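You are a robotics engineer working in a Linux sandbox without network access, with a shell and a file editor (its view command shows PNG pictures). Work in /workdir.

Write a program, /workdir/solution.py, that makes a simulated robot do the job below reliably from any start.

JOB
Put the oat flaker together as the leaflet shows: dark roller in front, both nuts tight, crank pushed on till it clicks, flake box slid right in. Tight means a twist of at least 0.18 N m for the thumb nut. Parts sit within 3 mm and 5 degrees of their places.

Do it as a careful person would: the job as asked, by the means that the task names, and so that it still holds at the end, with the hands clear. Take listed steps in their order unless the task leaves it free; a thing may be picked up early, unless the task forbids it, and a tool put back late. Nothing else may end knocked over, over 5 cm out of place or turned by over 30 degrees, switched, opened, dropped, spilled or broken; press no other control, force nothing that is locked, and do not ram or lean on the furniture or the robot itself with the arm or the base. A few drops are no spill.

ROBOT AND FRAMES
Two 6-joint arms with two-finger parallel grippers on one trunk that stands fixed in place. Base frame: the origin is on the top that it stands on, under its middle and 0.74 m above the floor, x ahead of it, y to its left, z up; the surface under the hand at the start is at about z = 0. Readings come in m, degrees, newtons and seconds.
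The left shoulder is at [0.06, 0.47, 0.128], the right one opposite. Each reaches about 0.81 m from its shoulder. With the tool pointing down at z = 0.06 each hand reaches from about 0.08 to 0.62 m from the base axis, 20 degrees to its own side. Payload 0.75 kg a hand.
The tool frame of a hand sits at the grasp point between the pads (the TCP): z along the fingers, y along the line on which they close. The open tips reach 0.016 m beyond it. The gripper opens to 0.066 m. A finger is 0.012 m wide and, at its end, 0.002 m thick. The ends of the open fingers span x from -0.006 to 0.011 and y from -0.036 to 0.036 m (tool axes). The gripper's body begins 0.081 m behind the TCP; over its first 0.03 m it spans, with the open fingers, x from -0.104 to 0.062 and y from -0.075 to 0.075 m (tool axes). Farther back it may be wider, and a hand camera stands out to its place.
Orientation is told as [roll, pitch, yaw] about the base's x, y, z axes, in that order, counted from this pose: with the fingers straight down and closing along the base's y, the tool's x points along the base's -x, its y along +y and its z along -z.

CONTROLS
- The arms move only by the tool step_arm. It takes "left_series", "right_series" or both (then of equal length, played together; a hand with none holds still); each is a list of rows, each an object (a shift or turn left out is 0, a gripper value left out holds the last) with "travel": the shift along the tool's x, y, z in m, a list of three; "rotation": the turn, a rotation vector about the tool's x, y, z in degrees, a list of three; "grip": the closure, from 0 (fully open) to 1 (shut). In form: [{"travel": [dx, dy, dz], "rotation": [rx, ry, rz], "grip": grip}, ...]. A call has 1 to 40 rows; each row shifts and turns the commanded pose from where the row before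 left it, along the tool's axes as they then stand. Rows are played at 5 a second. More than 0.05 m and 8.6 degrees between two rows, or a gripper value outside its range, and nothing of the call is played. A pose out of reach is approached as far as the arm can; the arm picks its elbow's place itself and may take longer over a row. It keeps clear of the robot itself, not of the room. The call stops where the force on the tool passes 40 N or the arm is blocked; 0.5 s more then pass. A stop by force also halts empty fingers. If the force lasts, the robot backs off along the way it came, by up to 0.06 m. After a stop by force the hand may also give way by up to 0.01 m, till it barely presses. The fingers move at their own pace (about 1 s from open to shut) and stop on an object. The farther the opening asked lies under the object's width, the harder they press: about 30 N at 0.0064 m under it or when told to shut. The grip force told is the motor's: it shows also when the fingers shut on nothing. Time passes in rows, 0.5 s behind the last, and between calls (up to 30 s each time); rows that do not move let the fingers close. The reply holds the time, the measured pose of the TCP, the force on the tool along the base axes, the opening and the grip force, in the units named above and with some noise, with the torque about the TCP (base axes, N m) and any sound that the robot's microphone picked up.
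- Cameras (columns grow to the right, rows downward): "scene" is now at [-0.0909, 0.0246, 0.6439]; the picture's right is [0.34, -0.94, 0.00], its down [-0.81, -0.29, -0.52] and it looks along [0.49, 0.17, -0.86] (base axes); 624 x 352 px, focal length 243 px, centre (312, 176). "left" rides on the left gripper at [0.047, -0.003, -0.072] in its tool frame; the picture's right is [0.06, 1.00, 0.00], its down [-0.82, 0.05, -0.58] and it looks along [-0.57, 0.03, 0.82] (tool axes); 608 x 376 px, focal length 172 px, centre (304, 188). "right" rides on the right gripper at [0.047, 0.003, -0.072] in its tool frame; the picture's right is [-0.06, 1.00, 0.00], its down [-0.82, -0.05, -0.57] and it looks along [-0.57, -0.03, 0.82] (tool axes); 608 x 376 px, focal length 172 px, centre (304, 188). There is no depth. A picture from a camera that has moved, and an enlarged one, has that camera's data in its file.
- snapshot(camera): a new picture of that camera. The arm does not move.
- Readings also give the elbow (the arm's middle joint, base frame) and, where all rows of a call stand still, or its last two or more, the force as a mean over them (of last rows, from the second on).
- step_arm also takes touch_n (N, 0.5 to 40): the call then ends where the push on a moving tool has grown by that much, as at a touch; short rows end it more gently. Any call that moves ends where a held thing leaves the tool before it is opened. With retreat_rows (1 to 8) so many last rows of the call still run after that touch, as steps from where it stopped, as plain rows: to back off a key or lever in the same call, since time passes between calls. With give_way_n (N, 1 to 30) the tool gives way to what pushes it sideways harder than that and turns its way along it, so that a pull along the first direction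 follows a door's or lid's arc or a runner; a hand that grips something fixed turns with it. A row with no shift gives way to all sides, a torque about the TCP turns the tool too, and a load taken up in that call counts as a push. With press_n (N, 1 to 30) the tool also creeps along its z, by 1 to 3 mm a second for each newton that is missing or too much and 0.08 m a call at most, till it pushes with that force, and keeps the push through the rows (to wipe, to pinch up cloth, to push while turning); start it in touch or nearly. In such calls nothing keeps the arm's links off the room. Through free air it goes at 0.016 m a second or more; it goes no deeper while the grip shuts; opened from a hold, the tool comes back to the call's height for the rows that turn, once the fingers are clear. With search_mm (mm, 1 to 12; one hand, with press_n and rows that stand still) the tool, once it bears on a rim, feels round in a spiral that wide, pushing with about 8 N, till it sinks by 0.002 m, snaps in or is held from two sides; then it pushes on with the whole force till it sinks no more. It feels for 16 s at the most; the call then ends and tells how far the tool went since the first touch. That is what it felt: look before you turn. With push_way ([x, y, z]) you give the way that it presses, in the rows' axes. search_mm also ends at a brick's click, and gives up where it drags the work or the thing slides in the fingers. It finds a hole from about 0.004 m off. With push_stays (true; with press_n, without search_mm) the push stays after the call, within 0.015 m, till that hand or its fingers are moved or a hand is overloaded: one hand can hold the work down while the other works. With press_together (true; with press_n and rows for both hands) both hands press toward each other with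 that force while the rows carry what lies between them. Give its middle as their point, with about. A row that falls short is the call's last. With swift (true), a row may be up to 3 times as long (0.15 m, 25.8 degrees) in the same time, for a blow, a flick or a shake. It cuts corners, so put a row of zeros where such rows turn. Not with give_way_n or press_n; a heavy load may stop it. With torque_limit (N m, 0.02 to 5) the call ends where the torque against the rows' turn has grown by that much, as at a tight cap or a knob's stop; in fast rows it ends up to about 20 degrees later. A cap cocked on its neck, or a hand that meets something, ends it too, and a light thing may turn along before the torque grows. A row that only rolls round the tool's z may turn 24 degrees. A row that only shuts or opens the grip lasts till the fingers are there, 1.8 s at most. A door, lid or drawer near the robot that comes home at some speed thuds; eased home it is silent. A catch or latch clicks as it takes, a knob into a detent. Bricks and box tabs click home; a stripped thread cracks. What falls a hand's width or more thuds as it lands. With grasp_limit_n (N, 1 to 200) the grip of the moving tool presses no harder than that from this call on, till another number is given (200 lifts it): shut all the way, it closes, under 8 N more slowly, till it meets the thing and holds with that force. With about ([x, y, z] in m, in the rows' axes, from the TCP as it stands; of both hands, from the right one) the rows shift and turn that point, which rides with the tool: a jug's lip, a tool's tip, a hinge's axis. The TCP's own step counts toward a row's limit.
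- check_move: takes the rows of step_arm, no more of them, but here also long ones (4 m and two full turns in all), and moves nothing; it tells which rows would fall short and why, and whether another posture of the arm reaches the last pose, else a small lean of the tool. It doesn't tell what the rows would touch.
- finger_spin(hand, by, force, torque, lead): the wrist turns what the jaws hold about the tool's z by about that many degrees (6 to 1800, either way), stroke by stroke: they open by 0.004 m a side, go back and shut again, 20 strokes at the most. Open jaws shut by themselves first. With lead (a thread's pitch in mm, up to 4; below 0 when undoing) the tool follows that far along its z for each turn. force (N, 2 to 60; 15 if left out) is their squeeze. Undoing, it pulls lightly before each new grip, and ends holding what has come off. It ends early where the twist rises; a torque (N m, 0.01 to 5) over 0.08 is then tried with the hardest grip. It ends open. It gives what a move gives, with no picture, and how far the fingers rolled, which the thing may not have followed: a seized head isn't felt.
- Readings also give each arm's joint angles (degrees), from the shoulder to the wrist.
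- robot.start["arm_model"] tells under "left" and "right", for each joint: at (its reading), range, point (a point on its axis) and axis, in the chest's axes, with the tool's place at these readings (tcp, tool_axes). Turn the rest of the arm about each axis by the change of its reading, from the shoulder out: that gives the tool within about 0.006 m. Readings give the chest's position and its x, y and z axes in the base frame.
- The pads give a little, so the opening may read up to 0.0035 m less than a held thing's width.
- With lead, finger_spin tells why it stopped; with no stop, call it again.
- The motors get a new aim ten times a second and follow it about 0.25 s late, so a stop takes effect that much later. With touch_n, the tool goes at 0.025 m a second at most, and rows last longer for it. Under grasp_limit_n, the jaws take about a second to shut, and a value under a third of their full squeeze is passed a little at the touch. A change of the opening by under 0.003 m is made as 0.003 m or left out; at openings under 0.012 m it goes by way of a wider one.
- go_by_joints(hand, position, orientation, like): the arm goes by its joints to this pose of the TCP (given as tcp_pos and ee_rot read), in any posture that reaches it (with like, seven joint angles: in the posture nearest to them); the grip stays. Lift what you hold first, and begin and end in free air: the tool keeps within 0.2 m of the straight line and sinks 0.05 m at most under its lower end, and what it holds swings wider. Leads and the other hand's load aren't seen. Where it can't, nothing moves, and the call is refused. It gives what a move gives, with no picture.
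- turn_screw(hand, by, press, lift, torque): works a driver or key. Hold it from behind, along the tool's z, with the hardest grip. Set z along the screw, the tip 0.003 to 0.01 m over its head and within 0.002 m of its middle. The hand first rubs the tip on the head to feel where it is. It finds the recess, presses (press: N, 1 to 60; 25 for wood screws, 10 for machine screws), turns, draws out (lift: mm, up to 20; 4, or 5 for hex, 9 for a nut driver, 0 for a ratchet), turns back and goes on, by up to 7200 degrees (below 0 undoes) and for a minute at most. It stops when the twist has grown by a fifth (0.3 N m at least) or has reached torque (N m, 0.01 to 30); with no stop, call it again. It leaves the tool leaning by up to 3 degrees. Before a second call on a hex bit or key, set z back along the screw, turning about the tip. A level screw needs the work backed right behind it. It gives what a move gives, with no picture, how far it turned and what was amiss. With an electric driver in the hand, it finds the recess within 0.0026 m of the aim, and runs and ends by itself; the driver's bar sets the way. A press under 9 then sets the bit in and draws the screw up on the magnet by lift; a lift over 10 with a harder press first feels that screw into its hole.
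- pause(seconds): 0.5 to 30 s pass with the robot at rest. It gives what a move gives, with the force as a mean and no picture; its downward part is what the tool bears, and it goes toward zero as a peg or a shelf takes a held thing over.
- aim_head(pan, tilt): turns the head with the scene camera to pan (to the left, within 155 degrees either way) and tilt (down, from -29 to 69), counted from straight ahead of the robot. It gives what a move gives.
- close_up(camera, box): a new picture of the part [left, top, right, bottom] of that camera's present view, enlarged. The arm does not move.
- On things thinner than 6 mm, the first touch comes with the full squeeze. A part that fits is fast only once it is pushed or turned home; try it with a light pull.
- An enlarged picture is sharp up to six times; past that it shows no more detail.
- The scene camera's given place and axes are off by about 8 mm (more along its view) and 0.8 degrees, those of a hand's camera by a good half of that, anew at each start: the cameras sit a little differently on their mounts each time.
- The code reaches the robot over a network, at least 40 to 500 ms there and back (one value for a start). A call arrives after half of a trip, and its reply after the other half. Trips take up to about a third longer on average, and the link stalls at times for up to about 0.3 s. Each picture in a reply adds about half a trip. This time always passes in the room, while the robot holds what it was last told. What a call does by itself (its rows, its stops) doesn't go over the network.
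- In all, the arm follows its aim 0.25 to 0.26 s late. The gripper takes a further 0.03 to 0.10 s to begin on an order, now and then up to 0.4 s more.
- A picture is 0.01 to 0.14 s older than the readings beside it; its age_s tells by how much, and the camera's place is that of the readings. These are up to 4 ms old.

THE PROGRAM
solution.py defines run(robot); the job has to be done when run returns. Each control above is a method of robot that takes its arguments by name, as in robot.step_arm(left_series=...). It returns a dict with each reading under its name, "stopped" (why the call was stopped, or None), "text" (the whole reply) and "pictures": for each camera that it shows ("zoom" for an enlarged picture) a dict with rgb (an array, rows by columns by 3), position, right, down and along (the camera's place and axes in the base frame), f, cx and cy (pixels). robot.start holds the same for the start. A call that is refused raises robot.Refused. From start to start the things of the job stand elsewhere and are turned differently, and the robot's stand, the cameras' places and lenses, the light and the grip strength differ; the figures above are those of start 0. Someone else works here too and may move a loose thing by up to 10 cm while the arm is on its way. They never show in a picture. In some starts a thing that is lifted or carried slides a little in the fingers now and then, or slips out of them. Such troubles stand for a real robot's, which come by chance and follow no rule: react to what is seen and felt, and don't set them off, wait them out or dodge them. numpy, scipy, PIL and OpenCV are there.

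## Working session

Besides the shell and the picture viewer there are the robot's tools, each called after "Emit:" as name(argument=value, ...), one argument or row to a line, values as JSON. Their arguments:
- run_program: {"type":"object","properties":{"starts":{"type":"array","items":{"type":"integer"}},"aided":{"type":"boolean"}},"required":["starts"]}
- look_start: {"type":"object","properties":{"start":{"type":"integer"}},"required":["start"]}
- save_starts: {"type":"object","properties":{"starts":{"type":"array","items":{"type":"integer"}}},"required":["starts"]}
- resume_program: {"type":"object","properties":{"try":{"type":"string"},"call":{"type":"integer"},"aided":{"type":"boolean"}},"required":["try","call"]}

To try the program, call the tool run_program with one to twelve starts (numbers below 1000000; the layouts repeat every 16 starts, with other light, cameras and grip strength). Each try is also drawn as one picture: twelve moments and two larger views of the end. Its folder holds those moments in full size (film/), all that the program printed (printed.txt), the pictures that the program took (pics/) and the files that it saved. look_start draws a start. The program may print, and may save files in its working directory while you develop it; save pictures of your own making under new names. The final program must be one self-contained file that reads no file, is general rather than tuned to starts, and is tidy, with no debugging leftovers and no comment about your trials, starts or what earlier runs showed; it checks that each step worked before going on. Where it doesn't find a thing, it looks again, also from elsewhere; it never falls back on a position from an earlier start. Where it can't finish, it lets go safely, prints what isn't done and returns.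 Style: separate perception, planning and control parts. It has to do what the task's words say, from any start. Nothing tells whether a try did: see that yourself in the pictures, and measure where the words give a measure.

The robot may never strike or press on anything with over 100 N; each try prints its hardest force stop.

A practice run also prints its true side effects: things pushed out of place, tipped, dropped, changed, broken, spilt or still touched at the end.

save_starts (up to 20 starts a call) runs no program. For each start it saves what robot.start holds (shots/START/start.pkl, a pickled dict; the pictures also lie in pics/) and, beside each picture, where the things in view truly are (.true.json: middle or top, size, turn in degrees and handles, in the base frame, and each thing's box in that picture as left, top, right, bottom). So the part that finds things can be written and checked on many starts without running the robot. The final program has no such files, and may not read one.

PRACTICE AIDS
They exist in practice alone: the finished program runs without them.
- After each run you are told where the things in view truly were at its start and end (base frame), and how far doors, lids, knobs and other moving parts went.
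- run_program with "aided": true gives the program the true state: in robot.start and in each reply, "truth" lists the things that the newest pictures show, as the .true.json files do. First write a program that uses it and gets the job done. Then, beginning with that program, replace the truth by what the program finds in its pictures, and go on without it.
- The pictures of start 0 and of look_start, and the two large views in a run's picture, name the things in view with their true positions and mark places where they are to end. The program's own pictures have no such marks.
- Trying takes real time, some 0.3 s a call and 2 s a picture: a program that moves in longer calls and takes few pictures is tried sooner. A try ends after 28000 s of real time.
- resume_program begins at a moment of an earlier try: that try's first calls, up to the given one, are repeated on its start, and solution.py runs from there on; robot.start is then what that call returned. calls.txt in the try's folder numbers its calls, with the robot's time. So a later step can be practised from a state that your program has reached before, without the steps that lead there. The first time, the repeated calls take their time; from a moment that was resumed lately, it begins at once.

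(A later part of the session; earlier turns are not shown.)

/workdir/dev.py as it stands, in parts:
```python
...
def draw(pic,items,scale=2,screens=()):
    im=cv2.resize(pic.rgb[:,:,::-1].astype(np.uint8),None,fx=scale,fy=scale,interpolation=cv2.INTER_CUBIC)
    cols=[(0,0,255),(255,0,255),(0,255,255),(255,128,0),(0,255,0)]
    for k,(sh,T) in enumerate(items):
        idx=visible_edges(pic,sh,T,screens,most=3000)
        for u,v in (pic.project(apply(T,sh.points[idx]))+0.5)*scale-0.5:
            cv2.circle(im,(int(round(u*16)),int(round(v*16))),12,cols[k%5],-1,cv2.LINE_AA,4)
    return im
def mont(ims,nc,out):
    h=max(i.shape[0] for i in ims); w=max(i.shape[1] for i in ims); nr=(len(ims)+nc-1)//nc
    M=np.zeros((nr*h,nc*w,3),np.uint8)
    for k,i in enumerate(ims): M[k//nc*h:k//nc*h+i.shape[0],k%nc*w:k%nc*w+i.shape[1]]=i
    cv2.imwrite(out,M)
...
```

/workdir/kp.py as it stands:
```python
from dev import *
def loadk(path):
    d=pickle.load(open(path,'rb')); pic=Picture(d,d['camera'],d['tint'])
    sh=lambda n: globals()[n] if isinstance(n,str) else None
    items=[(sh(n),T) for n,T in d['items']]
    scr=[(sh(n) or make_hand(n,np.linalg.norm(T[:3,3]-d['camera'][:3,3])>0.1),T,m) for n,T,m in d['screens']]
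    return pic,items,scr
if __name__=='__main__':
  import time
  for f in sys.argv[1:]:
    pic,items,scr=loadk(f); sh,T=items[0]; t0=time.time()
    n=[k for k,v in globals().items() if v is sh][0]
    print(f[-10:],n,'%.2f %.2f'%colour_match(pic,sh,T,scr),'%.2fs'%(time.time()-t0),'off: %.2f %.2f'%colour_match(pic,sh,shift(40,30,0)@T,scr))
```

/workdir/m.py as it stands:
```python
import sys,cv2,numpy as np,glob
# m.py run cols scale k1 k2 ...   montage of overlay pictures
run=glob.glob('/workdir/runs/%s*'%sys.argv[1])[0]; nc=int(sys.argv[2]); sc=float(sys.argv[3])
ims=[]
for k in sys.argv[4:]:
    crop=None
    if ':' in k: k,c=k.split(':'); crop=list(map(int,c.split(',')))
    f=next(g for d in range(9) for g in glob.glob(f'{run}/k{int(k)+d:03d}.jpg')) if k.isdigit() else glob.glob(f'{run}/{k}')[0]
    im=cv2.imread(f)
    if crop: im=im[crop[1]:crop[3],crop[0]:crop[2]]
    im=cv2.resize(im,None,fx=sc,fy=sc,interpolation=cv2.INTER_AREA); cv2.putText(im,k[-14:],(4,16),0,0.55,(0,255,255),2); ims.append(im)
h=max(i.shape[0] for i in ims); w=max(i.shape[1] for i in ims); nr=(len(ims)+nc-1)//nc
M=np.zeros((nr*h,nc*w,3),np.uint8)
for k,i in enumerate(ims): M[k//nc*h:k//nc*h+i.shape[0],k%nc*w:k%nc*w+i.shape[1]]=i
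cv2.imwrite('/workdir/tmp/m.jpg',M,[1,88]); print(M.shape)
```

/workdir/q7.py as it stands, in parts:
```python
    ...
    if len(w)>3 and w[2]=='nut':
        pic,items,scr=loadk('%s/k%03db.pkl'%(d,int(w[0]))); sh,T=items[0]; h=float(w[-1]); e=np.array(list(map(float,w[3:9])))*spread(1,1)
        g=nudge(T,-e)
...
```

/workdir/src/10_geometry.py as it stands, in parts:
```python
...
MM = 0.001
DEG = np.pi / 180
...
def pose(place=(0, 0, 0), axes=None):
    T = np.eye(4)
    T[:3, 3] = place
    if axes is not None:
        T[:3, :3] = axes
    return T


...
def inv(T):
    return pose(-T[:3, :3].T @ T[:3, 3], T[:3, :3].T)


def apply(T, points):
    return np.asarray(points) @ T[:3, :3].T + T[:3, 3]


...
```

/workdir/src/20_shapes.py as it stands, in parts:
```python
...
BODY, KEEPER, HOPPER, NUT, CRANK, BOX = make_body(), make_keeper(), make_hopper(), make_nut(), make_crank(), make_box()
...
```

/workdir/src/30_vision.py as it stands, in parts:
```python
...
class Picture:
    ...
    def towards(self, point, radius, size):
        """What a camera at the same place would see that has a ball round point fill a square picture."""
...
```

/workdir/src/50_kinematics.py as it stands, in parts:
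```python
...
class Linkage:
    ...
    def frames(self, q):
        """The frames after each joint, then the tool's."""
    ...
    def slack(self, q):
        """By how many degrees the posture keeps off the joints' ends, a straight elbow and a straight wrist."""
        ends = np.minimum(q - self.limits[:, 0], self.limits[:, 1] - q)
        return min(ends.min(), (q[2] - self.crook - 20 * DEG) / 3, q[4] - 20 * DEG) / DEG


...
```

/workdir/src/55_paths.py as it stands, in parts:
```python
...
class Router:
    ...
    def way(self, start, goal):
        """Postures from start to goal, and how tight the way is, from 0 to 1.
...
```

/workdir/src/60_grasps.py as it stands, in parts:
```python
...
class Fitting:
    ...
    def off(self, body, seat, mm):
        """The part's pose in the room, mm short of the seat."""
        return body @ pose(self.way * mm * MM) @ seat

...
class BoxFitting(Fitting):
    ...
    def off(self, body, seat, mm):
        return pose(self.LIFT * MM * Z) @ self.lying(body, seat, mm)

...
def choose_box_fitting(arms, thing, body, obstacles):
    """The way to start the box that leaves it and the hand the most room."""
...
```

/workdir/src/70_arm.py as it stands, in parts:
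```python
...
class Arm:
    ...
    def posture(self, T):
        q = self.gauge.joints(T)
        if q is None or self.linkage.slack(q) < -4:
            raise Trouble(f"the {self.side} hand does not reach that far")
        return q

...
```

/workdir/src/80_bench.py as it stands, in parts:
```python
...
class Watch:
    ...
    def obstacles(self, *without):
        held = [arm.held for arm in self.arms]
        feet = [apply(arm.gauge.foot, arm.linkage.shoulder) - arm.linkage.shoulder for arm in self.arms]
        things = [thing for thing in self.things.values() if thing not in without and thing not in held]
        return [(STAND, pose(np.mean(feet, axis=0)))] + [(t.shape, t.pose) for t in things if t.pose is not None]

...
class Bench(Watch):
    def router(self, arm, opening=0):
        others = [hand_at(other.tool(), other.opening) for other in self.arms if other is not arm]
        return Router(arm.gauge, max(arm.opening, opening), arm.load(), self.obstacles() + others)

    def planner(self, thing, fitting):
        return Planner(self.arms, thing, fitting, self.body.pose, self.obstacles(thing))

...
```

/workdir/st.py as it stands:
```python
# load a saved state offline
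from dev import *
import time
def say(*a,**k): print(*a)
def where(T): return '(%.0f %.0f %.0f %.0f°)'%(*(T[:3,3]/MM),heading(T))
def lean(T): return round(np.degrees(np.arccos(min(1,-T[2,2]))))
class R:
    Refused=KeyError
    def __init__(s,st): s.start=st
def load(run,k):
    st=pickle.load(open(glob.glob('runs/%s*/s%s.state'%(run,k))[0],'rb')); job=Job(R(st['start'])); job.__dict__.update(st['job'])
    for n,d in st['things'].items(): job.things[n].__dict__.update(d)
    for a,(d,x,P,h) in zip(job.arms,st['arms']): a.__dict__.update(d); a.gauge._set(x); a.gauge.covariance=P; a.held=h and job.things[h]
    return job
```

```bash
cd /workdir && grep -E "^(23[3-9]|24[0-2]|27[3-9]|28[0-7]) " runs/045_start45/log.txt | cut -c1-330; grep -E "^(42[6-9]|43[0-6]) " runs/045_start45/log.txt | cut -c1-230; python -c "
from st import *
j=load('045_start45',20); print(j.arms[1].linkage.limits/DEG, j.arms[1].q/DEG)"
```

```text
233 435 CHECKPOINT s20 call 233
235 436   sight body [  0.0   0.0   0.0 | 0.00  0.00  0.00] 0.00 0 BAD
235 436   sight hopper [  0.0  -0.0   0.1 |-0.07 -0.02 -0.00] 0.96 229 
236 436   nut [ -0.4  -0.2   1.0 |-0.18 -1.06  0.01] 0.79 131 h 7.04
237 444    !! step_arm right hand out of reach, approached as far as the arm can: row 20 (row 20: joint 6 at its end (1 is at the shoulder); short by 0.001 m and 15.0 degrees)
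237 444    STOP out of reach
238 445    stroke 0.02 w 34.3 [  0.3   0.4  -0.1 |-3.43 -6.68 37.63]
239 448    !! step_arm right hand out of reach, approached as far as the arm can: row 6 (row 6: joint 6 at its end (1 is at the shoulder); short by 0.001 m and 16.0 degrees)
239 448    STOP out of reach
240 449    stroke 0.04 w 34.3 [  0.6  -0.5  -0.8 |-3.47 -6.39 37.58]
241 452    !! step_arm right hand out of reach, approached as far as the arm can: row 6 (row 6: joint 6 at its end (1 is at the shoulder); short by 0.001 m and 16.0 degrees)
241 452    STOP out of reach
242 454    stroke 0.02 w 34.7 [  1.3  -0.6  -0.8 |-3.26 -6.43 37.51]
273 535    !! step_arm right hand out of reach, approached as far as the arm can: row 6 (row 6: joint 6 at its end (1 is at the shoulder); short by 0.002 m and 16.0 degrees)
273 535    STOP out of reach
274 536    stroke -0.02 w 34.7 [  4.7  -2.6  -1.1 |-2.68 -6.20 36.92]
274 536   regain [ -4.5   2.5   1.1 |-0.85 -0.92 -0.26]
277 549    !! step_arm stopped in row 7 (right hand): the force on the tool passed its limit at 49 N (the readings are from after the stop); the commanded pose is now the measured one
277 549    STOP stopped in row 7 (right hand): the force on the tool passed its limit at 49 N (the readings are from after the stop); the commanded pose is now the measured one
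277 549    move right dq [   1.05    0.79   -2.02   -1.4     1.66 -344.37] err [ -3.55   0.75  -3.1   -2.54   5.54 148.08] F [-1.8 -4.9 -3.2]
277 549 TROUBLE Refused('row 1 steps farther than a row can; nothing moved')
278 551    move right dq [  0.47   3.73 -14.13  -0.16  10.41  -0.27] err [ 0.04  0.06  0.53  0.06 -0.41  0.24] F [-3.9 -8.3 -3.9]
279 556    move right dq [-49.   -65.9   73.93   0.69   1.66 -35.63] err [-2.13 -0.92  0.56  1.77 -0.45 -2.05] F [3.9 0.6 1.7]
280 561    move left dq [ 48.33  53.71 -48.05  -0.35  -1.81 -62.06] err [-0.01  1.05  0.38 -0.48 -0.08  0.07] F [ 4.4 -6.4  2.1]
282 562   sight body [  0.0   0.0   0.0 | 0.00  0.00  0.00] 0.00 0 BAD
282 562   sight hopper [ -1.2  -1.0  -0.3 |-0.16 -0.03  0.04] 0.98 188 
283 562   nut [ -0.4  -0.4   0.2 | 1.43 -0.04  0.02] 0.85 137 h 6.45
283 562   regain [ -0.5   1.4 -19.1 |-1.19 -0.32 -0.00]
285 569    move left dq [-0.14 -1.67  6.11  0.43 -5.95 -0.22] err [-0.01  0.72 -1.08  0.29  0.8  -0.01] F [ 3.6 -6.6  1.3]
287 573    stroke 0.06 w 24.6 [  0.5   1.2  -7.5 | 0.83  0.36  0.15]
287 573   regain [ -0.4  -1.3   7.5 |-0.83 -0.36  0.00]
426 929    stroke 0.09 w 24.2 [  0.6   0.2   3.1 | 0.02  0.13  0.69]
427 933    stroke 0.08 w 24.2 [  0.4   0.1   3.9 | 0.06  0.21  0.75]
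428 938    !! step_arm stopped in row 10 (left hand): the held thing left the tool; the commanded pose is now the measured one
428 938    STOP stopped in row 10 (left hand): the held thing left the tool; the commanded pose is now the measured one
429 940    stroke 0.02 w 34.3 [ -1.8   1.9   6.8 | 0.24  0.03 -0.39]
431 941   sight body [  0.0   0.0   0.0 | 0.00  0.00  0.00] 0.00 0 BAD
431 941   sight hopper [ -0.4  -0.7  -0.5 | 0.01  0.02  0.15] 0.95 380 
432 941   nut [ -0.7  -0.3  -0.5 | 0.38 -0.83  0.06] 0.69 88 h 8.61
432 941   regain [  2.5  -1.1  -7.6 |-0.29 -0.14  0.11]
434 948    move left dq [-0.02  0.27  0.73  0.12 -1.23 13.84] err [-0.06  0.65 -0.36 -0.05 -0.05 -0.22] F [ 6.3 -5.3  0.9]
436 953    stroke 0.22 w 25.0 [  0.7  -0.6  -5.4 | 0.45  0.90  0.97]
436 953   regain [ -0.6   0.6   5.5 |-0.29 -0.31  0.20]
[[-175.  175.]
 [-104.   70.]
 [   2.  178.]
 [-175.  175.]
 [-105.  126.]
 [-175.  175.]] [  65.2969   35.7826   45.6515    2.4249   85.5627 -169.1435]
```

```bash
cd /workdir && grep -E "^(49[3-9]|5[0-5][0-9]) " runs/045_start43/log.txt | grep -v "sight" | cut -c1-200
```

```text
493 910 PLAN crank right 3.8 direct lean 15 tilt 0
494 920    move right dq [  20.51  -47.3    97.89  -18.43  -52.86 -146.41] err [ 0.27 -0.21  0.02 -1.4  -0.39  1.24] F [-0.4  1.6  2.7]
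495 920   spot crank [ -1.2  -1.4   0.0 |-0.02 -0.01  0.87] 0.02 0.25 387
495 920 TROUBLE Mishap('the crank is no longer where it was')
496 922    move right dq [ -9.34   4.65 -23.93  -2.46  15.68   9.33] err [-0.15 -0.03  0.48  0.46  0.14 -0.67] F [-2.1 -3.7 -2.6]
497 922 reclaim crank [  0.7  -2.9  -2.0 |-2.20 -2.31  0.15] 0.37 480 (np.float64(0.0035574354945365344), np.float64(1.0))
499 926    move right dq [-45.17 -23.78  -3.43   1.86  47.43 -58.32] err [-1.76 -0.72  0.4   1.55 -0.28 -1.32] F [-0.1  0.5 -3.9]
501 926 search crank [0.78 0.19] (113 -115 10 -20°)
501 926 PLAN crank right 3.8 direct lean 15 tilt 0
502 933    move right dq [ 72.93  26.78  18.56  -8.72 -60.26  76.42] err [-0.39  0.96 -0.01 -0.78  0.57  0.23] F [0.1 1.2 2.4]
503 933   spot crank [  0.4  -1.7  -1.1 | 0.20 -0.14  0.12] 0.80 0.90 395
504 936    move right dq [ 0.47  1.72  2.68 -0.2  -6.01  0.91] err [-0.03 -0.1   0.26  0.06 -0.7  -0.33] F [0.3 0.8 2.2]
505 936   spot crank [  0.1   0.0  -0.4 | 0.07 -0.24 -0.03] 0.78 0.89 389
506 938    move right dq [ 0.25  4.2   1.75 -1.87 -5.34  2.48] err [ 0.02 -0.1  -0.08  0.2   0.08 -0.23] F [0.6 2.1 2. ]
507 938   spot crank [  0.1   0.1  -0.7 |-0.38 -1.11 -0.32] 0.71 0.81 383
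507 938   at grasp [  0.3  -0.2  -1.5 |-0.56 -1.27 -0.51]
508 940   closed 19.1 of 19.6
509 941    move right dq [ 0.   -5.82 -3.29  1.54  9.03 -1.91] err [ 0.08 -0.14  0.33  0.12 -0.06  0.06] F [-0.4 -0.3 -4.1]
510 941   hold crank [ -1.5  -0.5   0.2 | 0.87  2.06  0.63] 0.86 [ -1.7  -0.5   0.5 | 0.96  2.40  0.73] 0.86 349 w 19.1
511 945    move right dq [-31.67   9.54 -22.24  18.69  14.78 -61.98] err [ 0.09  0.54 -0.27  0.7   0.09 -0.21] F [0.9 0.7 1.1]
512 945   hold crank [ -0.1  -0.0   0.2 | 0.14  0.20  0.10] 0.84 [ -0.2  -0.1   0.7 | 0.55  0.43  0.28] 0.85 349 w 19.1
513 948    move right dq [ 1.55  2.   -3.49 -1.29  0.63  2.34] err [-0.24  0.06  0.34  0.02  0.06 -0.3 ] F [-3.2 -4.8 -0.6]
514 948   hold crank [ -0.1  -0.1   0.1 | 0.06  0.05  0.10] 0.87 [ -0.2  -0.1   0.2 | 0.18  0.12  0.20] 0.86 348 w 19.1
514 948   hover [  0.4  -2.6  -2.2 |-0.14  0.33  0.12]
515 951    move right dq [ 0.37 -0.02 -0.39 -0.35 -0.01  0.64] err [ 0.1  -0.09  0.2  -0.43 -0.2   0.51] F [-3.  -3.7 -1.6]
516 951   hold crank [ -0.1  -0.1   0.3 | 0.14  0.21  0.09] 0.84 [ -0.3  -0.1   0.7 | 0.48  0.44  0.24] 0.84 348 w 19.1
516 951   hover [  0.2  -0.9  -0.9 |-0.24 -0.27 -0.22]
517 954    move right dq [-0.1   0.07 -0.23  0.48  0.22 -0.47] err [-0.07  0.08 -0.03  0.27  0.02 -0.15] F [-3.2 -3.8 -1.5]
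518 954   hold crank [ -0.1  -0.0   0.3 | 0.13  0.18  0.08] 0.86 [ -0.2  -0.0   0.6 | 0.38  0.34  0.21] 0.86 348 w 19.1
518 954   hover [ -0.0  -0.1  -0.3 | 0.25  0.32  0.03]
519 960    pressed [ -5.8  -13.1    2.6    0.05   0.01  -0.09]
520 961    !! step_arm stopped in row 3 (right hand): the force on the tool changed by as much as was asked; the commanded pose now lies on the row's line, as far along as the tool got
520 961    touched [ 0.1  -0.5   7.7  -0.25  0.15  0.09]
521 961   hold crank [ -0.3  -0.1   0.3 |-0.10  0.90  0.09] 0.86 [ -0.5  -0.1   0.8 |-0.01  1.50  0.24] 0.86 336 w 19.1
521 961   peck 0 [ 1.5 19.6 -1.6] aside [0. 0. 0.] [ 0.1  -0.5   7.7  -0.25  0.15  0.09]
524 966    move right dq [-0.58 -3.4  -3.74 -0.63  7.11  0.99] err [-0.01  0.03  1.05  0.36 -0.92 -0.88] F [-0.4 -0.8 -2.2]
524 966 CHECKPOINT s45 call 524
525 973    move right dq [-21.05  -8.23  43.08  80.49 -17.82  90.73] err [-0.12  0.12 -0.17  0.49  0.33 -0.29] F [ 0.8 -0.8  1.5]
527 976    move right dq [ 3.73  1.71 -2.35  2.03 -3.01  0.73] err [ 0.14  0.05  0.42  0.14 -0.05 -0.09] F [-3.1 -3.8  1.6]
528 976   at hub [  2.2   0.9   3.0 | 0.40 -0.45 -0.14]
529 979    move right dq [-0.08 -0.13 -0.27  0.29  0.   -0.3 ] err [ 0.16  0.01  0.13 -0.03 -0.19 -0.19] F [-2.5 -4.6  1.1]
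530 979   at hub [  1.2   0.2   0.7 | 0.37  0.08 -0.19]
531 981    !! step_arm stopped in row 7 (right hand): the force on the tool passed its limit at 44 N (the readings are from after the stop); the commanded pose is now the measured one
531 981    STOP stopped in row 7 (right hand): the force on the tool passed its limit at 44 N (the readings are from after the stop); the commanded pose is now the measured one
531 981    move right dq [ 1.75  1.32 -1.77  1.43 -1.11  0.3 ] err [-2.05 -0.89  1.26 -0.22  0.87 -0.69] F [ 1.5  2.4 -0.1]
532 983   push 3 [ -5.9   6.4  -2.9 |-0.06  0.10  1.33] [  2.3  -16.2    1.5   -0.03  -0.01   0.08]
533 984   push 6 [ -1.3  -0.4  -7.5 |-0.97  0.18  0.43] [-0.8  -7.3   3.4  -0.06 -0.06 -0.12]
534 986   push 9 [  8.5  -6.6  -7.9 |-0.98 -0.03 -0.92] [-1.6  -1.1   0.7  -0.05 -0.11 -0.07]
538 988    move right dq [-5.7  -2.21  4.44 -2.38  3.5  -2.27] err [-0.09 -0.27  0.39 -0.19  0.46 -0.  ] F [ 2.3  3.3 -2. ]
539 988 examine crank [ -1.2  -4.4  -1.1 | 3.94  0.91 16.11] 0.72 265 col 0.69 0.57
539 988 TROUBLE Trouble('the crank has not clicked')
540 995    move right dq [   1.05   -0.82   -0.62   -0.01   -2.32 -178.48] err [-0.14 -0.2   0.23  0.07  0.1   0.24] F [ 0.1 -0.2 -2.6]
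542 998    move right dq [ 3.73  2.3  -3.28  1.44 -2.67  1.12] err [ 0.03  0.41  0.35 -0.17 -0.11 -0.14] F [-2.1 -2.5  0.7]
543 998   at hub [  1.5   1.4   5.6 | 0.47 -0.39 -0.16]
544 1001    move right dq [ 0.06 -0.52 -0.32 -0.03 -0.08  0.37] err [ 0.15  0.15 -0.1  -0.27 -0.08  0.34] F [-2.3 -2.6  0.5]
545 1001   at hub [  0.3  -0.4   1.3 | 0.08 -0.22 -0.05]
546 1003    move right dq [ 1.83  1.01 -1.72  0.82 -1.4   0.61] err [-1.13 -0.58  0.78 -0.8   0.38  0.32] F [-11.9 -32.9  11.8]
547 1005   push 3 [ -3.4   6.6   1.0 | 0.55  0.20  0.35] [ -8.4  -33.7    2.6   -0.35   0.17   0.06]
548 1006   push 6 [ -3.8   6.5   1.0 | 0.56  0.37  0.31] [ -7.4  -38.1    6.1   -0.4    0.11   0.15]
549 1007    !! step_arm stopped in row 2 (right hand): the force on the tool passed its limit at 41 N (the readings are from after the stop); the commanded pose is now the measured one
549 1007    STOP stopped in row 2 (right hand): the force on the tool passed its limit at 41 N (the readings are from after the stop); the commanded pose is now the measured one
549 1007   push 9 [ -3.7   6.7   0.8 | 0.56  0.43  0.30] [-2.9  -7.3   3.3  -0.17  0.02 -0.05]
553 1010    move right dq [-4.3  -2.77  4.18 -1.5   3.84 -1.86] err [ 0.27 -0.16 -0.16 -0.18 -0.5   0.37] F [ 2.6  2.6 -1.3]
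554 1010 examine crank [  3.2   1.1  -1.4 |16.62  9.32 23.20] 0.76 349 col 0.89 0.77
554 1010 TROUBLE Trouble('the crank has not clicked')
555 1012    move right dq [ -4.51  11.19   5.36  22.68  22.66 -27.88] err [ 0.    0.35 -0.18 -0.24 -0.13  0.5 ] F [1.3 1.3 1.8]
557 1015    move right dq [ 4.04  0.88 -2.58  3.3  -2.48  0.41] err [-0.07  0.08  0.46  0.36  0.3  -0.42] F [-2.2 -1.8  1.4]
558 1015   at hub [  0.6   1.5   1.6 |-0.27 -0.27  0.20]
559 1018    move right dq [ 0.14 -0.31 -0.44 -0.44 -0.59  0.51] err [ 0.02  0.06  0.19  0.25  0.28 -0.41] F [-2.6 -2.2  1.9]
```

```bash
cd /workdir && python m.py 045_start43 3 0.9 518:300,120,900,560 521:300,120,900,560 526:300,120,900,560 530:300,120,900,560 536:300,120,900,560 539:300,120,900,560; grep -E "peck|pressed|touched|hover|heard|push [0-9]" runs/045_start4[245]/log.txt | awk '$0~/pressed \[|touched|heard|push [0-9]/ {print} /touched/{getline; print}' | cut -c14-160
```

```text
(792, 1620, 3)
t42/log.txt:631 1493    pressed [-5.2  -9.8   4.4  -0.14  0.    0.01]
t42/log.txt:632 1494    touched [-1.8  -1.4   3.7  -0.01  0.07 -0.01]
t42/log.txt:633 1494   peck 0 [ 0.8 20.  -1.5] aside [0. 0. 0.] [-1.8  -1.4   3.7  -0.01  0.07 -0.01]
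t42/log.txt:644 1516   push 3 [ -0.4  -0.7   0.9 | 0.24 -0.17  0.11] [-1.   -8.9  -0.9  -0.05 -0.05 -0.1 ]
t42/log.txt:645 1518   push 6 [ -0.6  -0.8   0.4 | 0.24  0.03  0.05] [ -0.3  -12.8   -0.8   -0.05  -0.02  -0.04]
t42/log.txt:646 1519    !! step_arm heard: snap
t42/log.txt:646 1519   push 9 [ -0.4  -1.8  -0.1 | 0.14 -0.12  0.09] [ -2.3  -17.4   -1.4   -0.01  -0.06  -0.1 ]
t44/log.txt:528 1028    pressed [ -5.5  -12.     0.6    0.05   0.02  -0.03]
t44/log.txt:529 1028    touched [-0.4  -2.5   7.4  -0.27  0.11  0.06]
t44/log.txt:530 1028   peck 0 [ 1.4 20.2 -1.8] aside [0. 0. 0.] [-0.4  -2.5   7.4  -0.27  0.11  0.06]
t44/log.txt:540 1052   push 3 [ -0.4   0.4   0.9 | 0.27  0.36  0.07] [ -1.   -12.2   -1.1   -0.04  -0.04  -0.02]
t44/log.txt:541 1053   push 6 [ -0.7   0.1   0.2 | 0.20  0.47 -0.06] [ -0.1  -16.7   -0.9   -0.02  -0.04   0.02]
t44/log.txt:542 1054    !! step_arm heard: snap
t44/log.txt:542 1054   push 9 [  0.0  -0.9  -0.5 | 0.08  0.45 -0.04] [ -0.7  -18.8   -0.7   -0.06   0.02  -0.03]
t45/log.txt:781 2030    pressed [ -6.5  -11.6   -1.1    0.17   0.     0.07]
t45/log.txt:782 2031    touched [ 0.4   0.7   6.   -0.17  0.14  0.04]
t45/log.txt:783 2031   peck 0 [ 0.5 19.8 -1.8] aside [0. 0. 0.] [ 0.4   0.7   6.   -0.17  0.14  0.04]
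t45/log.txt:795 2060   push 3 [ -0.3  -0.4  -0.9 |-0.00 -0.12 -0.06] [-1.1  -8.7  -0.3  -0.06 -0.02 -0.09]
t45/log.txt:796 2062   push 6 [ -0.5  -0.7  -1.4 |-0.15  0.20 -0.25] [  0.2  -13.5   -0.6    0.08   0.04   0.14]
t45/log.txt:797 2063   push 9 [ -0.3  -0.7  -1.1 | 0.04  0.07 -0.22] [ -0.6  -16.7   -1.1    0.06   0.03   0.01]
t45/log.txt:798 2065    !! step_arm heard: snap
t45/log.txt:798 2065   push 12 [  1.1  -1.7  -1.7 |-0.07 -0.01 -0.49] [ -0.2  -19.    -1.1    0.02  -0.07  -0.06]
```

View /workdir/tmp/m.jpg

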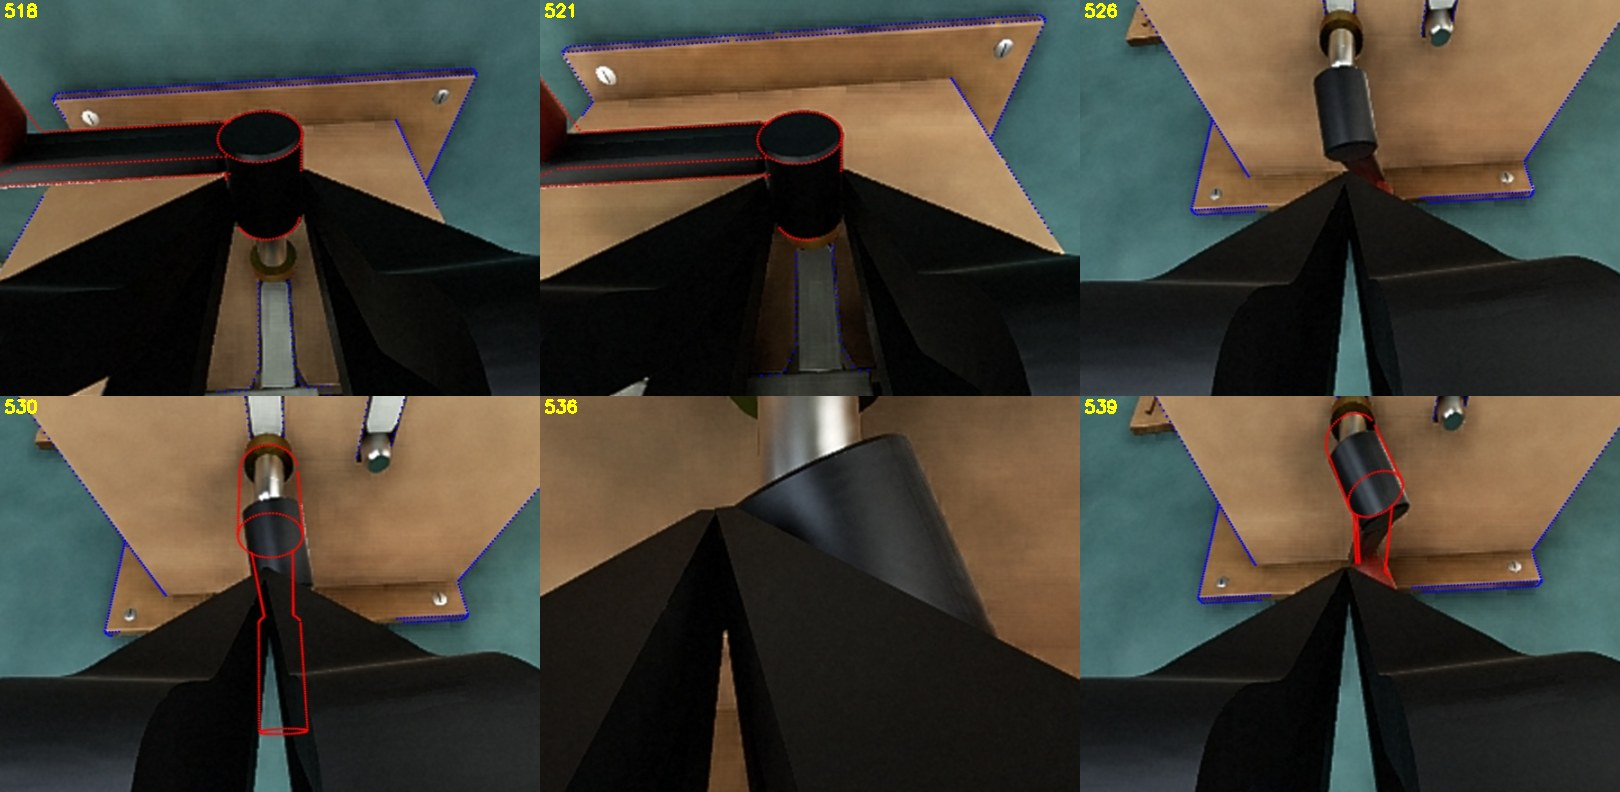

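```bash
cd /workdir && cat x_c5.py x_c6.py | cut -c1-220; for d in runs/0[23]*; do n=$(grep -cE "snap|click" $d/log.txt 2>/dev/null); p=$(grep -cE "crank" $d/log.txt 2>/dev/null); [ "${p:-0}" -gt 0 ] && echo -n "$(basename $d):$n "; done
```

```text
def extra(job):
    thing=job.things['crank']; fitting=crank_fitting(); roller=job.things['dark roller']
    plan=thing.plan; arm=plan.arm; body=job.body.pose
    off=lambda mm: fitting.off(body,plan.seat,fitting.entry+mm)
    def press(F,n=15,**k):
        way=(arm.tool()[:3,:3].T@body[:3,1]).tolist()
        r=job.robot.step_arm(right_series=[{}]*n,press_n=F,push_way=way,**k); arm._read(r); arm.aim=arm.q.copy()
    for F in (4,8):
        press(F,give_way_n=2); say('press',F,fmt(gap(off(0),arm.tool()@arm.hold)),arm.wrench)
    arm.rest_at(arm.tool()); arm.release(plan.grasp.wide); thing.pose=off(-18); thing.seated=True
    arm.straight(pose(-0.02*body[:3,1]+0.04*Z)@arm.tool())
    pic=job.sight(arm); z=job.closer(arm,pic,thing.pose[:3,3],0.03); keep(z,[],[])
    thing.pose=body@shift(-SLOT_X,-54.5,AXLE_Z)@spin(Y,90)
    T=body@shift(-SLOT_X,-54.5,AXLE_Z)@crank_pushing().grasps[1].tool
    back=lambda mm: pose(-mm*MM*body[:3,1])@T
    job.travel(arm,arm.posture(back(35)),0); pic=job.sight(arm)
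    arm.glide(back(25),back(4)); pic=job.sight(arm); keep(pic,[(CRANK,thing.pose)],[],again=True); z=job.closer(arm,pic,thing.pose[:3,3],0.03); keep(z,[(CRANK,thing.pose)],[])
    say('before',fmt(gap(T,arm.tool())))
    dump(job,'s43')
    for F in (4,8,12,16,20,25,30):
        press(F,10); say('push',F,fmt(gap(T,arm.tool())),arm.wrench)
    pic=job.sight(arm); z=job.closer(arm,pic,thing.pose[:3,3],0.03); keep(z,[(CRANK,thing.pose)],[])
def extra(job):
    thing=job.things['crank']; fitting=crank_fitting(); roller=job.things['dark roller']
    plan=thing.plan; arm=plan.arm; body=job.body.pose
    off=lambda mm: fitting.off(body,plan.seat,fitting.entry+mm)
    def press(F,n=15,**k):
        way=(arm.tool()[:3,:3].T@body[:3,1]).tolist()
        r=job.robot.step_arm(right_series=[{}]*n,press_n=F,push_way=way,**k); arm._read(r); arm.aim=arm.q.copy()
    w=job.picture(None)
    def look(tag):
        say(tag,fmt(gap(off(0),arm.tool()@arm.hold)),arm.wrench,arm.opening)
        z=job.closer(None,w,off(-10)[:3,3]-0.02*Z,0.05); keep(z,[],[])
    for F in (4,8):
        press(F,give_way_n=2)
    look('pressed'); dump(job,'s44')
    arm.rest_at(arm.tool()); look('rest')
    arm.release(plan.grasp.loose); look('rel')
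    for i in range(2): job.robot.pause(seconds=1.0); look('wait')
    arm.straight(pose(0.03*Z)@arm.tool()); look('up')
031_start4:0 032_start4:0 033_start4:0 034_start4:0 035_start4:0 038_start4:1 
```

```bash
cd /workdir && cat > q8.py <<'E'
from kp import *
import re
ims=[]
for d in sorted(glob.glob('runs/0[34]*')):
    try: L=open(d+'/log.txt').read().split('\n')
    except: continue
    k=[int(l.split()[0]) for l in L if 'CHECKPOINT s45' in l]
    if not k: continue
    for c in range(k[0]+1,k[0]+12):
        f='%s/k%03db.pkl'%(d,c)
        import os
        if os.path.exists(f): break
    else: continue
    pic,items,scr=loadk(f); body=items[0][1]
    st=pickle.load(open(d+'/s45.state','rb')); T=st['things']['crank']['pose']
    v=pic.towards(apply(T,[0,-0.014,0]),0.04,200); im=draw(v,[(CRANK,T)],1); cv2.putText(im,d[5:],(4,16),0,0.5,(0,255,255),1); ims.append(im)
mont(ims,6,'tmp/m.jpg'); print(len(ims))
E
python q8.py
```

```text
11
```

View /workdir/tmp/m.jpg

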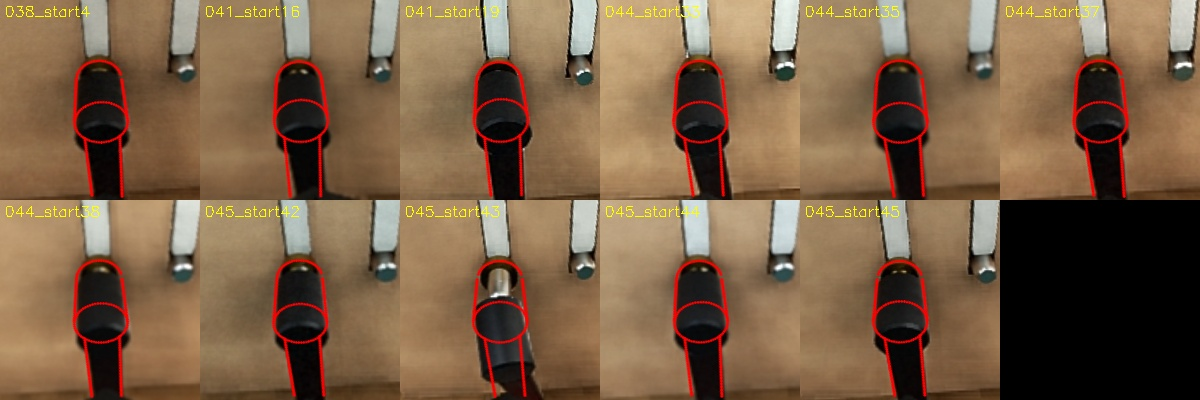

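```bash
cd /workdir && sed -n '518,526p' runs/045_start43/calls.txt | cut -c1-300; cat > solution.py <<'E'
import cv2, numpy as np
def run(robot):
    n=[0]
    def shot():
        p=robot.snapshot(camera='right')['pictures']['right']; cv2.imwrite('s%02d.jpg'%n[0],cv2.resize(np.asarray(p['rgb'])[40:300,130:480,::-1].astype(np.uint8),None,fx=1.5,fy=1.5)); n[0]+=1
    r=robot.step_arm(right_series=[{'grip':1-27.6/66}]); print(r['right_tcp_pos'],robot.start.get('right_tcp_pos'))
    for i in range(5): shot()
    robot.pause(seconds=1); shot()
E
```

```text
518 954.7 s snapshot
519 959.7 s step_arm
520 960.9 s step_arm
521 961.0 s snapshot
522 962.5 s step_arm
523 964.7 s pause
524 966.2 s step_arm
525 973.2 s step_arm
526 973.4 s snapshot
```

Emit:
resume_program(
  try="045_start43",
  call=521,
)

```text
start 43: the program ran to its end; ended at 965 s after 8 calls; force stops 0; side effects: none; picture: runs/046_start43/film.png
truly, at the start (base frame, m): dark drive roller middle [0.126, 0.146, 0.026], turned -176.0 degrees; pale roller middle [0.202, 0.16, 0.026], turned -176.0 degrees; bearing keeper middle [0.499, 0.082, 0.024], turned -155.0 degrees; bearing keeper middle [0.407, 0.127, 0.024], turned 68.0 degrees; hopper middle [0.452, -0.218, 0.028], turned 21.0 degrees; flake box middle [0.375, 0.337, 0.022], turned 76.0 degrees; thumb nut middle [0.34, -0.212, 0.007], turned -100.0 degrees; thumb nut middle [0.23, -0.302, 0.007], turned 69.0 degrees; crank middle [0.205, -0.205, 0.01], turned -16.0 degrees; roller rest middle [0.162, 0.157, 0.006], turned -86.0 degrees; leaflet middle [0.65, 0.231, 0.133], turned -90.0 degrees
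truly, at the end (base frame, m): dark drive roller middle [0.301, -0.007, 0.098], turned -180.0 degrees; pale roller middle [0.339, 0.001, 0.098], turned 180.0 degrees; bearing keeper middle [0.32, -0.039, 0.128], turned -90.0 degrees; bearing keeper middle [0.32, 0.04, 0.128], turned 90.0 degrees; hopper middle [0.32, 0.0, 0.18], turned -90.0 degrees; flake box middle [0.375, 0.337, 0.022], turned 76.0 degrees; thumb nut middle [0.396, 0.0, 0.164], turned 171.0 degrees; thumb nut middle [0.244, 0.0, 0.164], turned -127.0 degrees; crank middle [0.301, -0.096, 0.063], turned 92.0 degrees; roller rest middle [0.162, 0.157, 0.006], turned -86.0 degrees; leaflet middle [0.65, 0.231, 0.133], turned -90.0 degrees
[0.3004, -0.056, 0.1066] [0.3011, -0.057, 0.1067]
```

```bash
cd /workdir && python m.py 046_start43 3 1 s00.jpg s01.jpg s02.jpg s03.jpg s04.jpg s05.jpg
```

```text
(780, 1575, 3)
```

View /workdir/tmp/m.jpg

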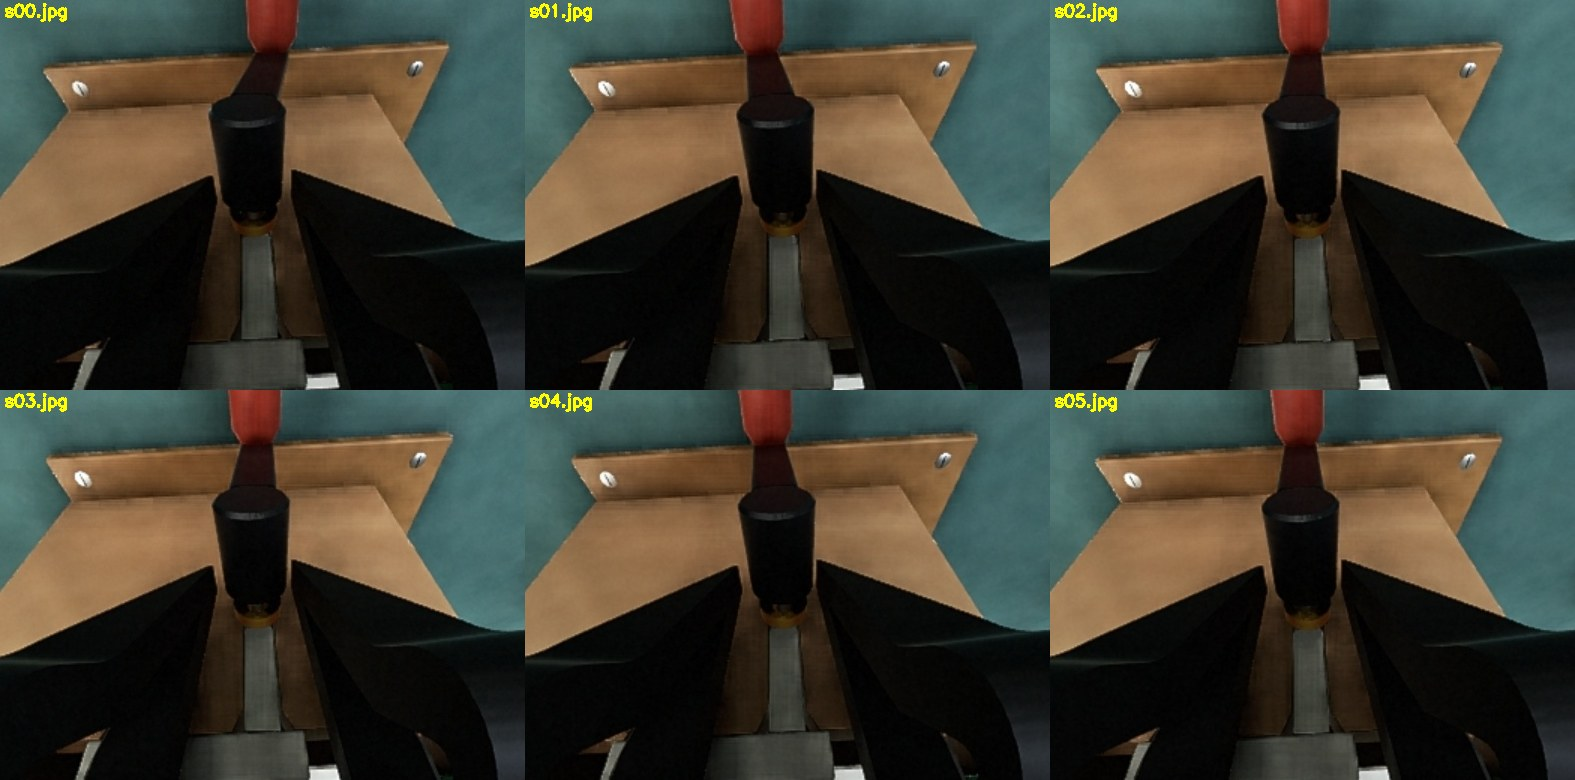

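```bash
cd /workdir && cat > q9.py <<'E'
from st import *
job=load('045_start42',8); thing=job.things['flake box']
fitting=choose_box_fitting(job.arms,thing,job.body.pose,job.obstacles(thing))
plan=job.planner(thing,fitting).plan(); arm=plan.arm
job.arms[1].q=job.arms[1].parking
T=pose(0.045*Z)@thing.pose@plan.twin@plan.tilt@plan.grasp.tool
arm.q=arm.posture(T); arm.held=thing; arm.hold=inv(plan.grasp.tool); arm.opening=57
goal=arm.posture(fitting.off(job.body.pose,plan.seat,fitting.entry+16)@plan.grasp.tool)
print(arm.q/DEG,goal/DEG,(goal-arm.q)/DEG)
t=time.time(); ps,tight=job.router(arm).way(arm.q,goal); print(time.time()-t,tight)
for q in ps:
    f=arm.linkage.frames(q); w=f[4][:3,3]-arm.linkage.shoulder
    print(np.round(q/DEG),'wrist out %.0f up %.0f'%(w@(f[0][:3,0])/MM,w[2]/MM),where(f[-1]),'slack %.0f'%arm.linkage.slack(q))
E
python q9.py; python m.py 045_start44 2 0.7 "k631.jpg" "k742.jpg"
```

```text
[ 28.5802 -28.7575 147.8275   5.2029  43.3293 172.178 ] [ 82.6154  37.6716  65.3006 -14.8671  74.9381 -90.743 ] [  54.0352   66.4291  -82.5269  -20.07     31.6089 -262.9209]
5.330194711685181 0.19460917827340085
[ 29. -29. 148.   5.  43. 172.] wrist out 170 up 146 (257 349 84 -33°) slack 3
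[ 29. -33. 142.   5.  53. 173.] wrist out 170 up 184 (256 348 122 -33°) slack 2
[ 21. -36.  92.   4.  94. 175.] wrist out 120 up 446 (262 377 402 -27°) slack 0
[ 87.   9.  69. -15.  75. -91.] wrist out 402 up 346 (135 -17 302 5°) slack 13
[ 83.  36.  59. -14.  83. -93.] wrist out 523 up 184 (177 -51 118 3°) slack 9
[ 83.  38.  65. -15.  75. -91.] wrist out 523 up 134 (177 -51 68 3°) slack 11
(526, 1702, 3)
```

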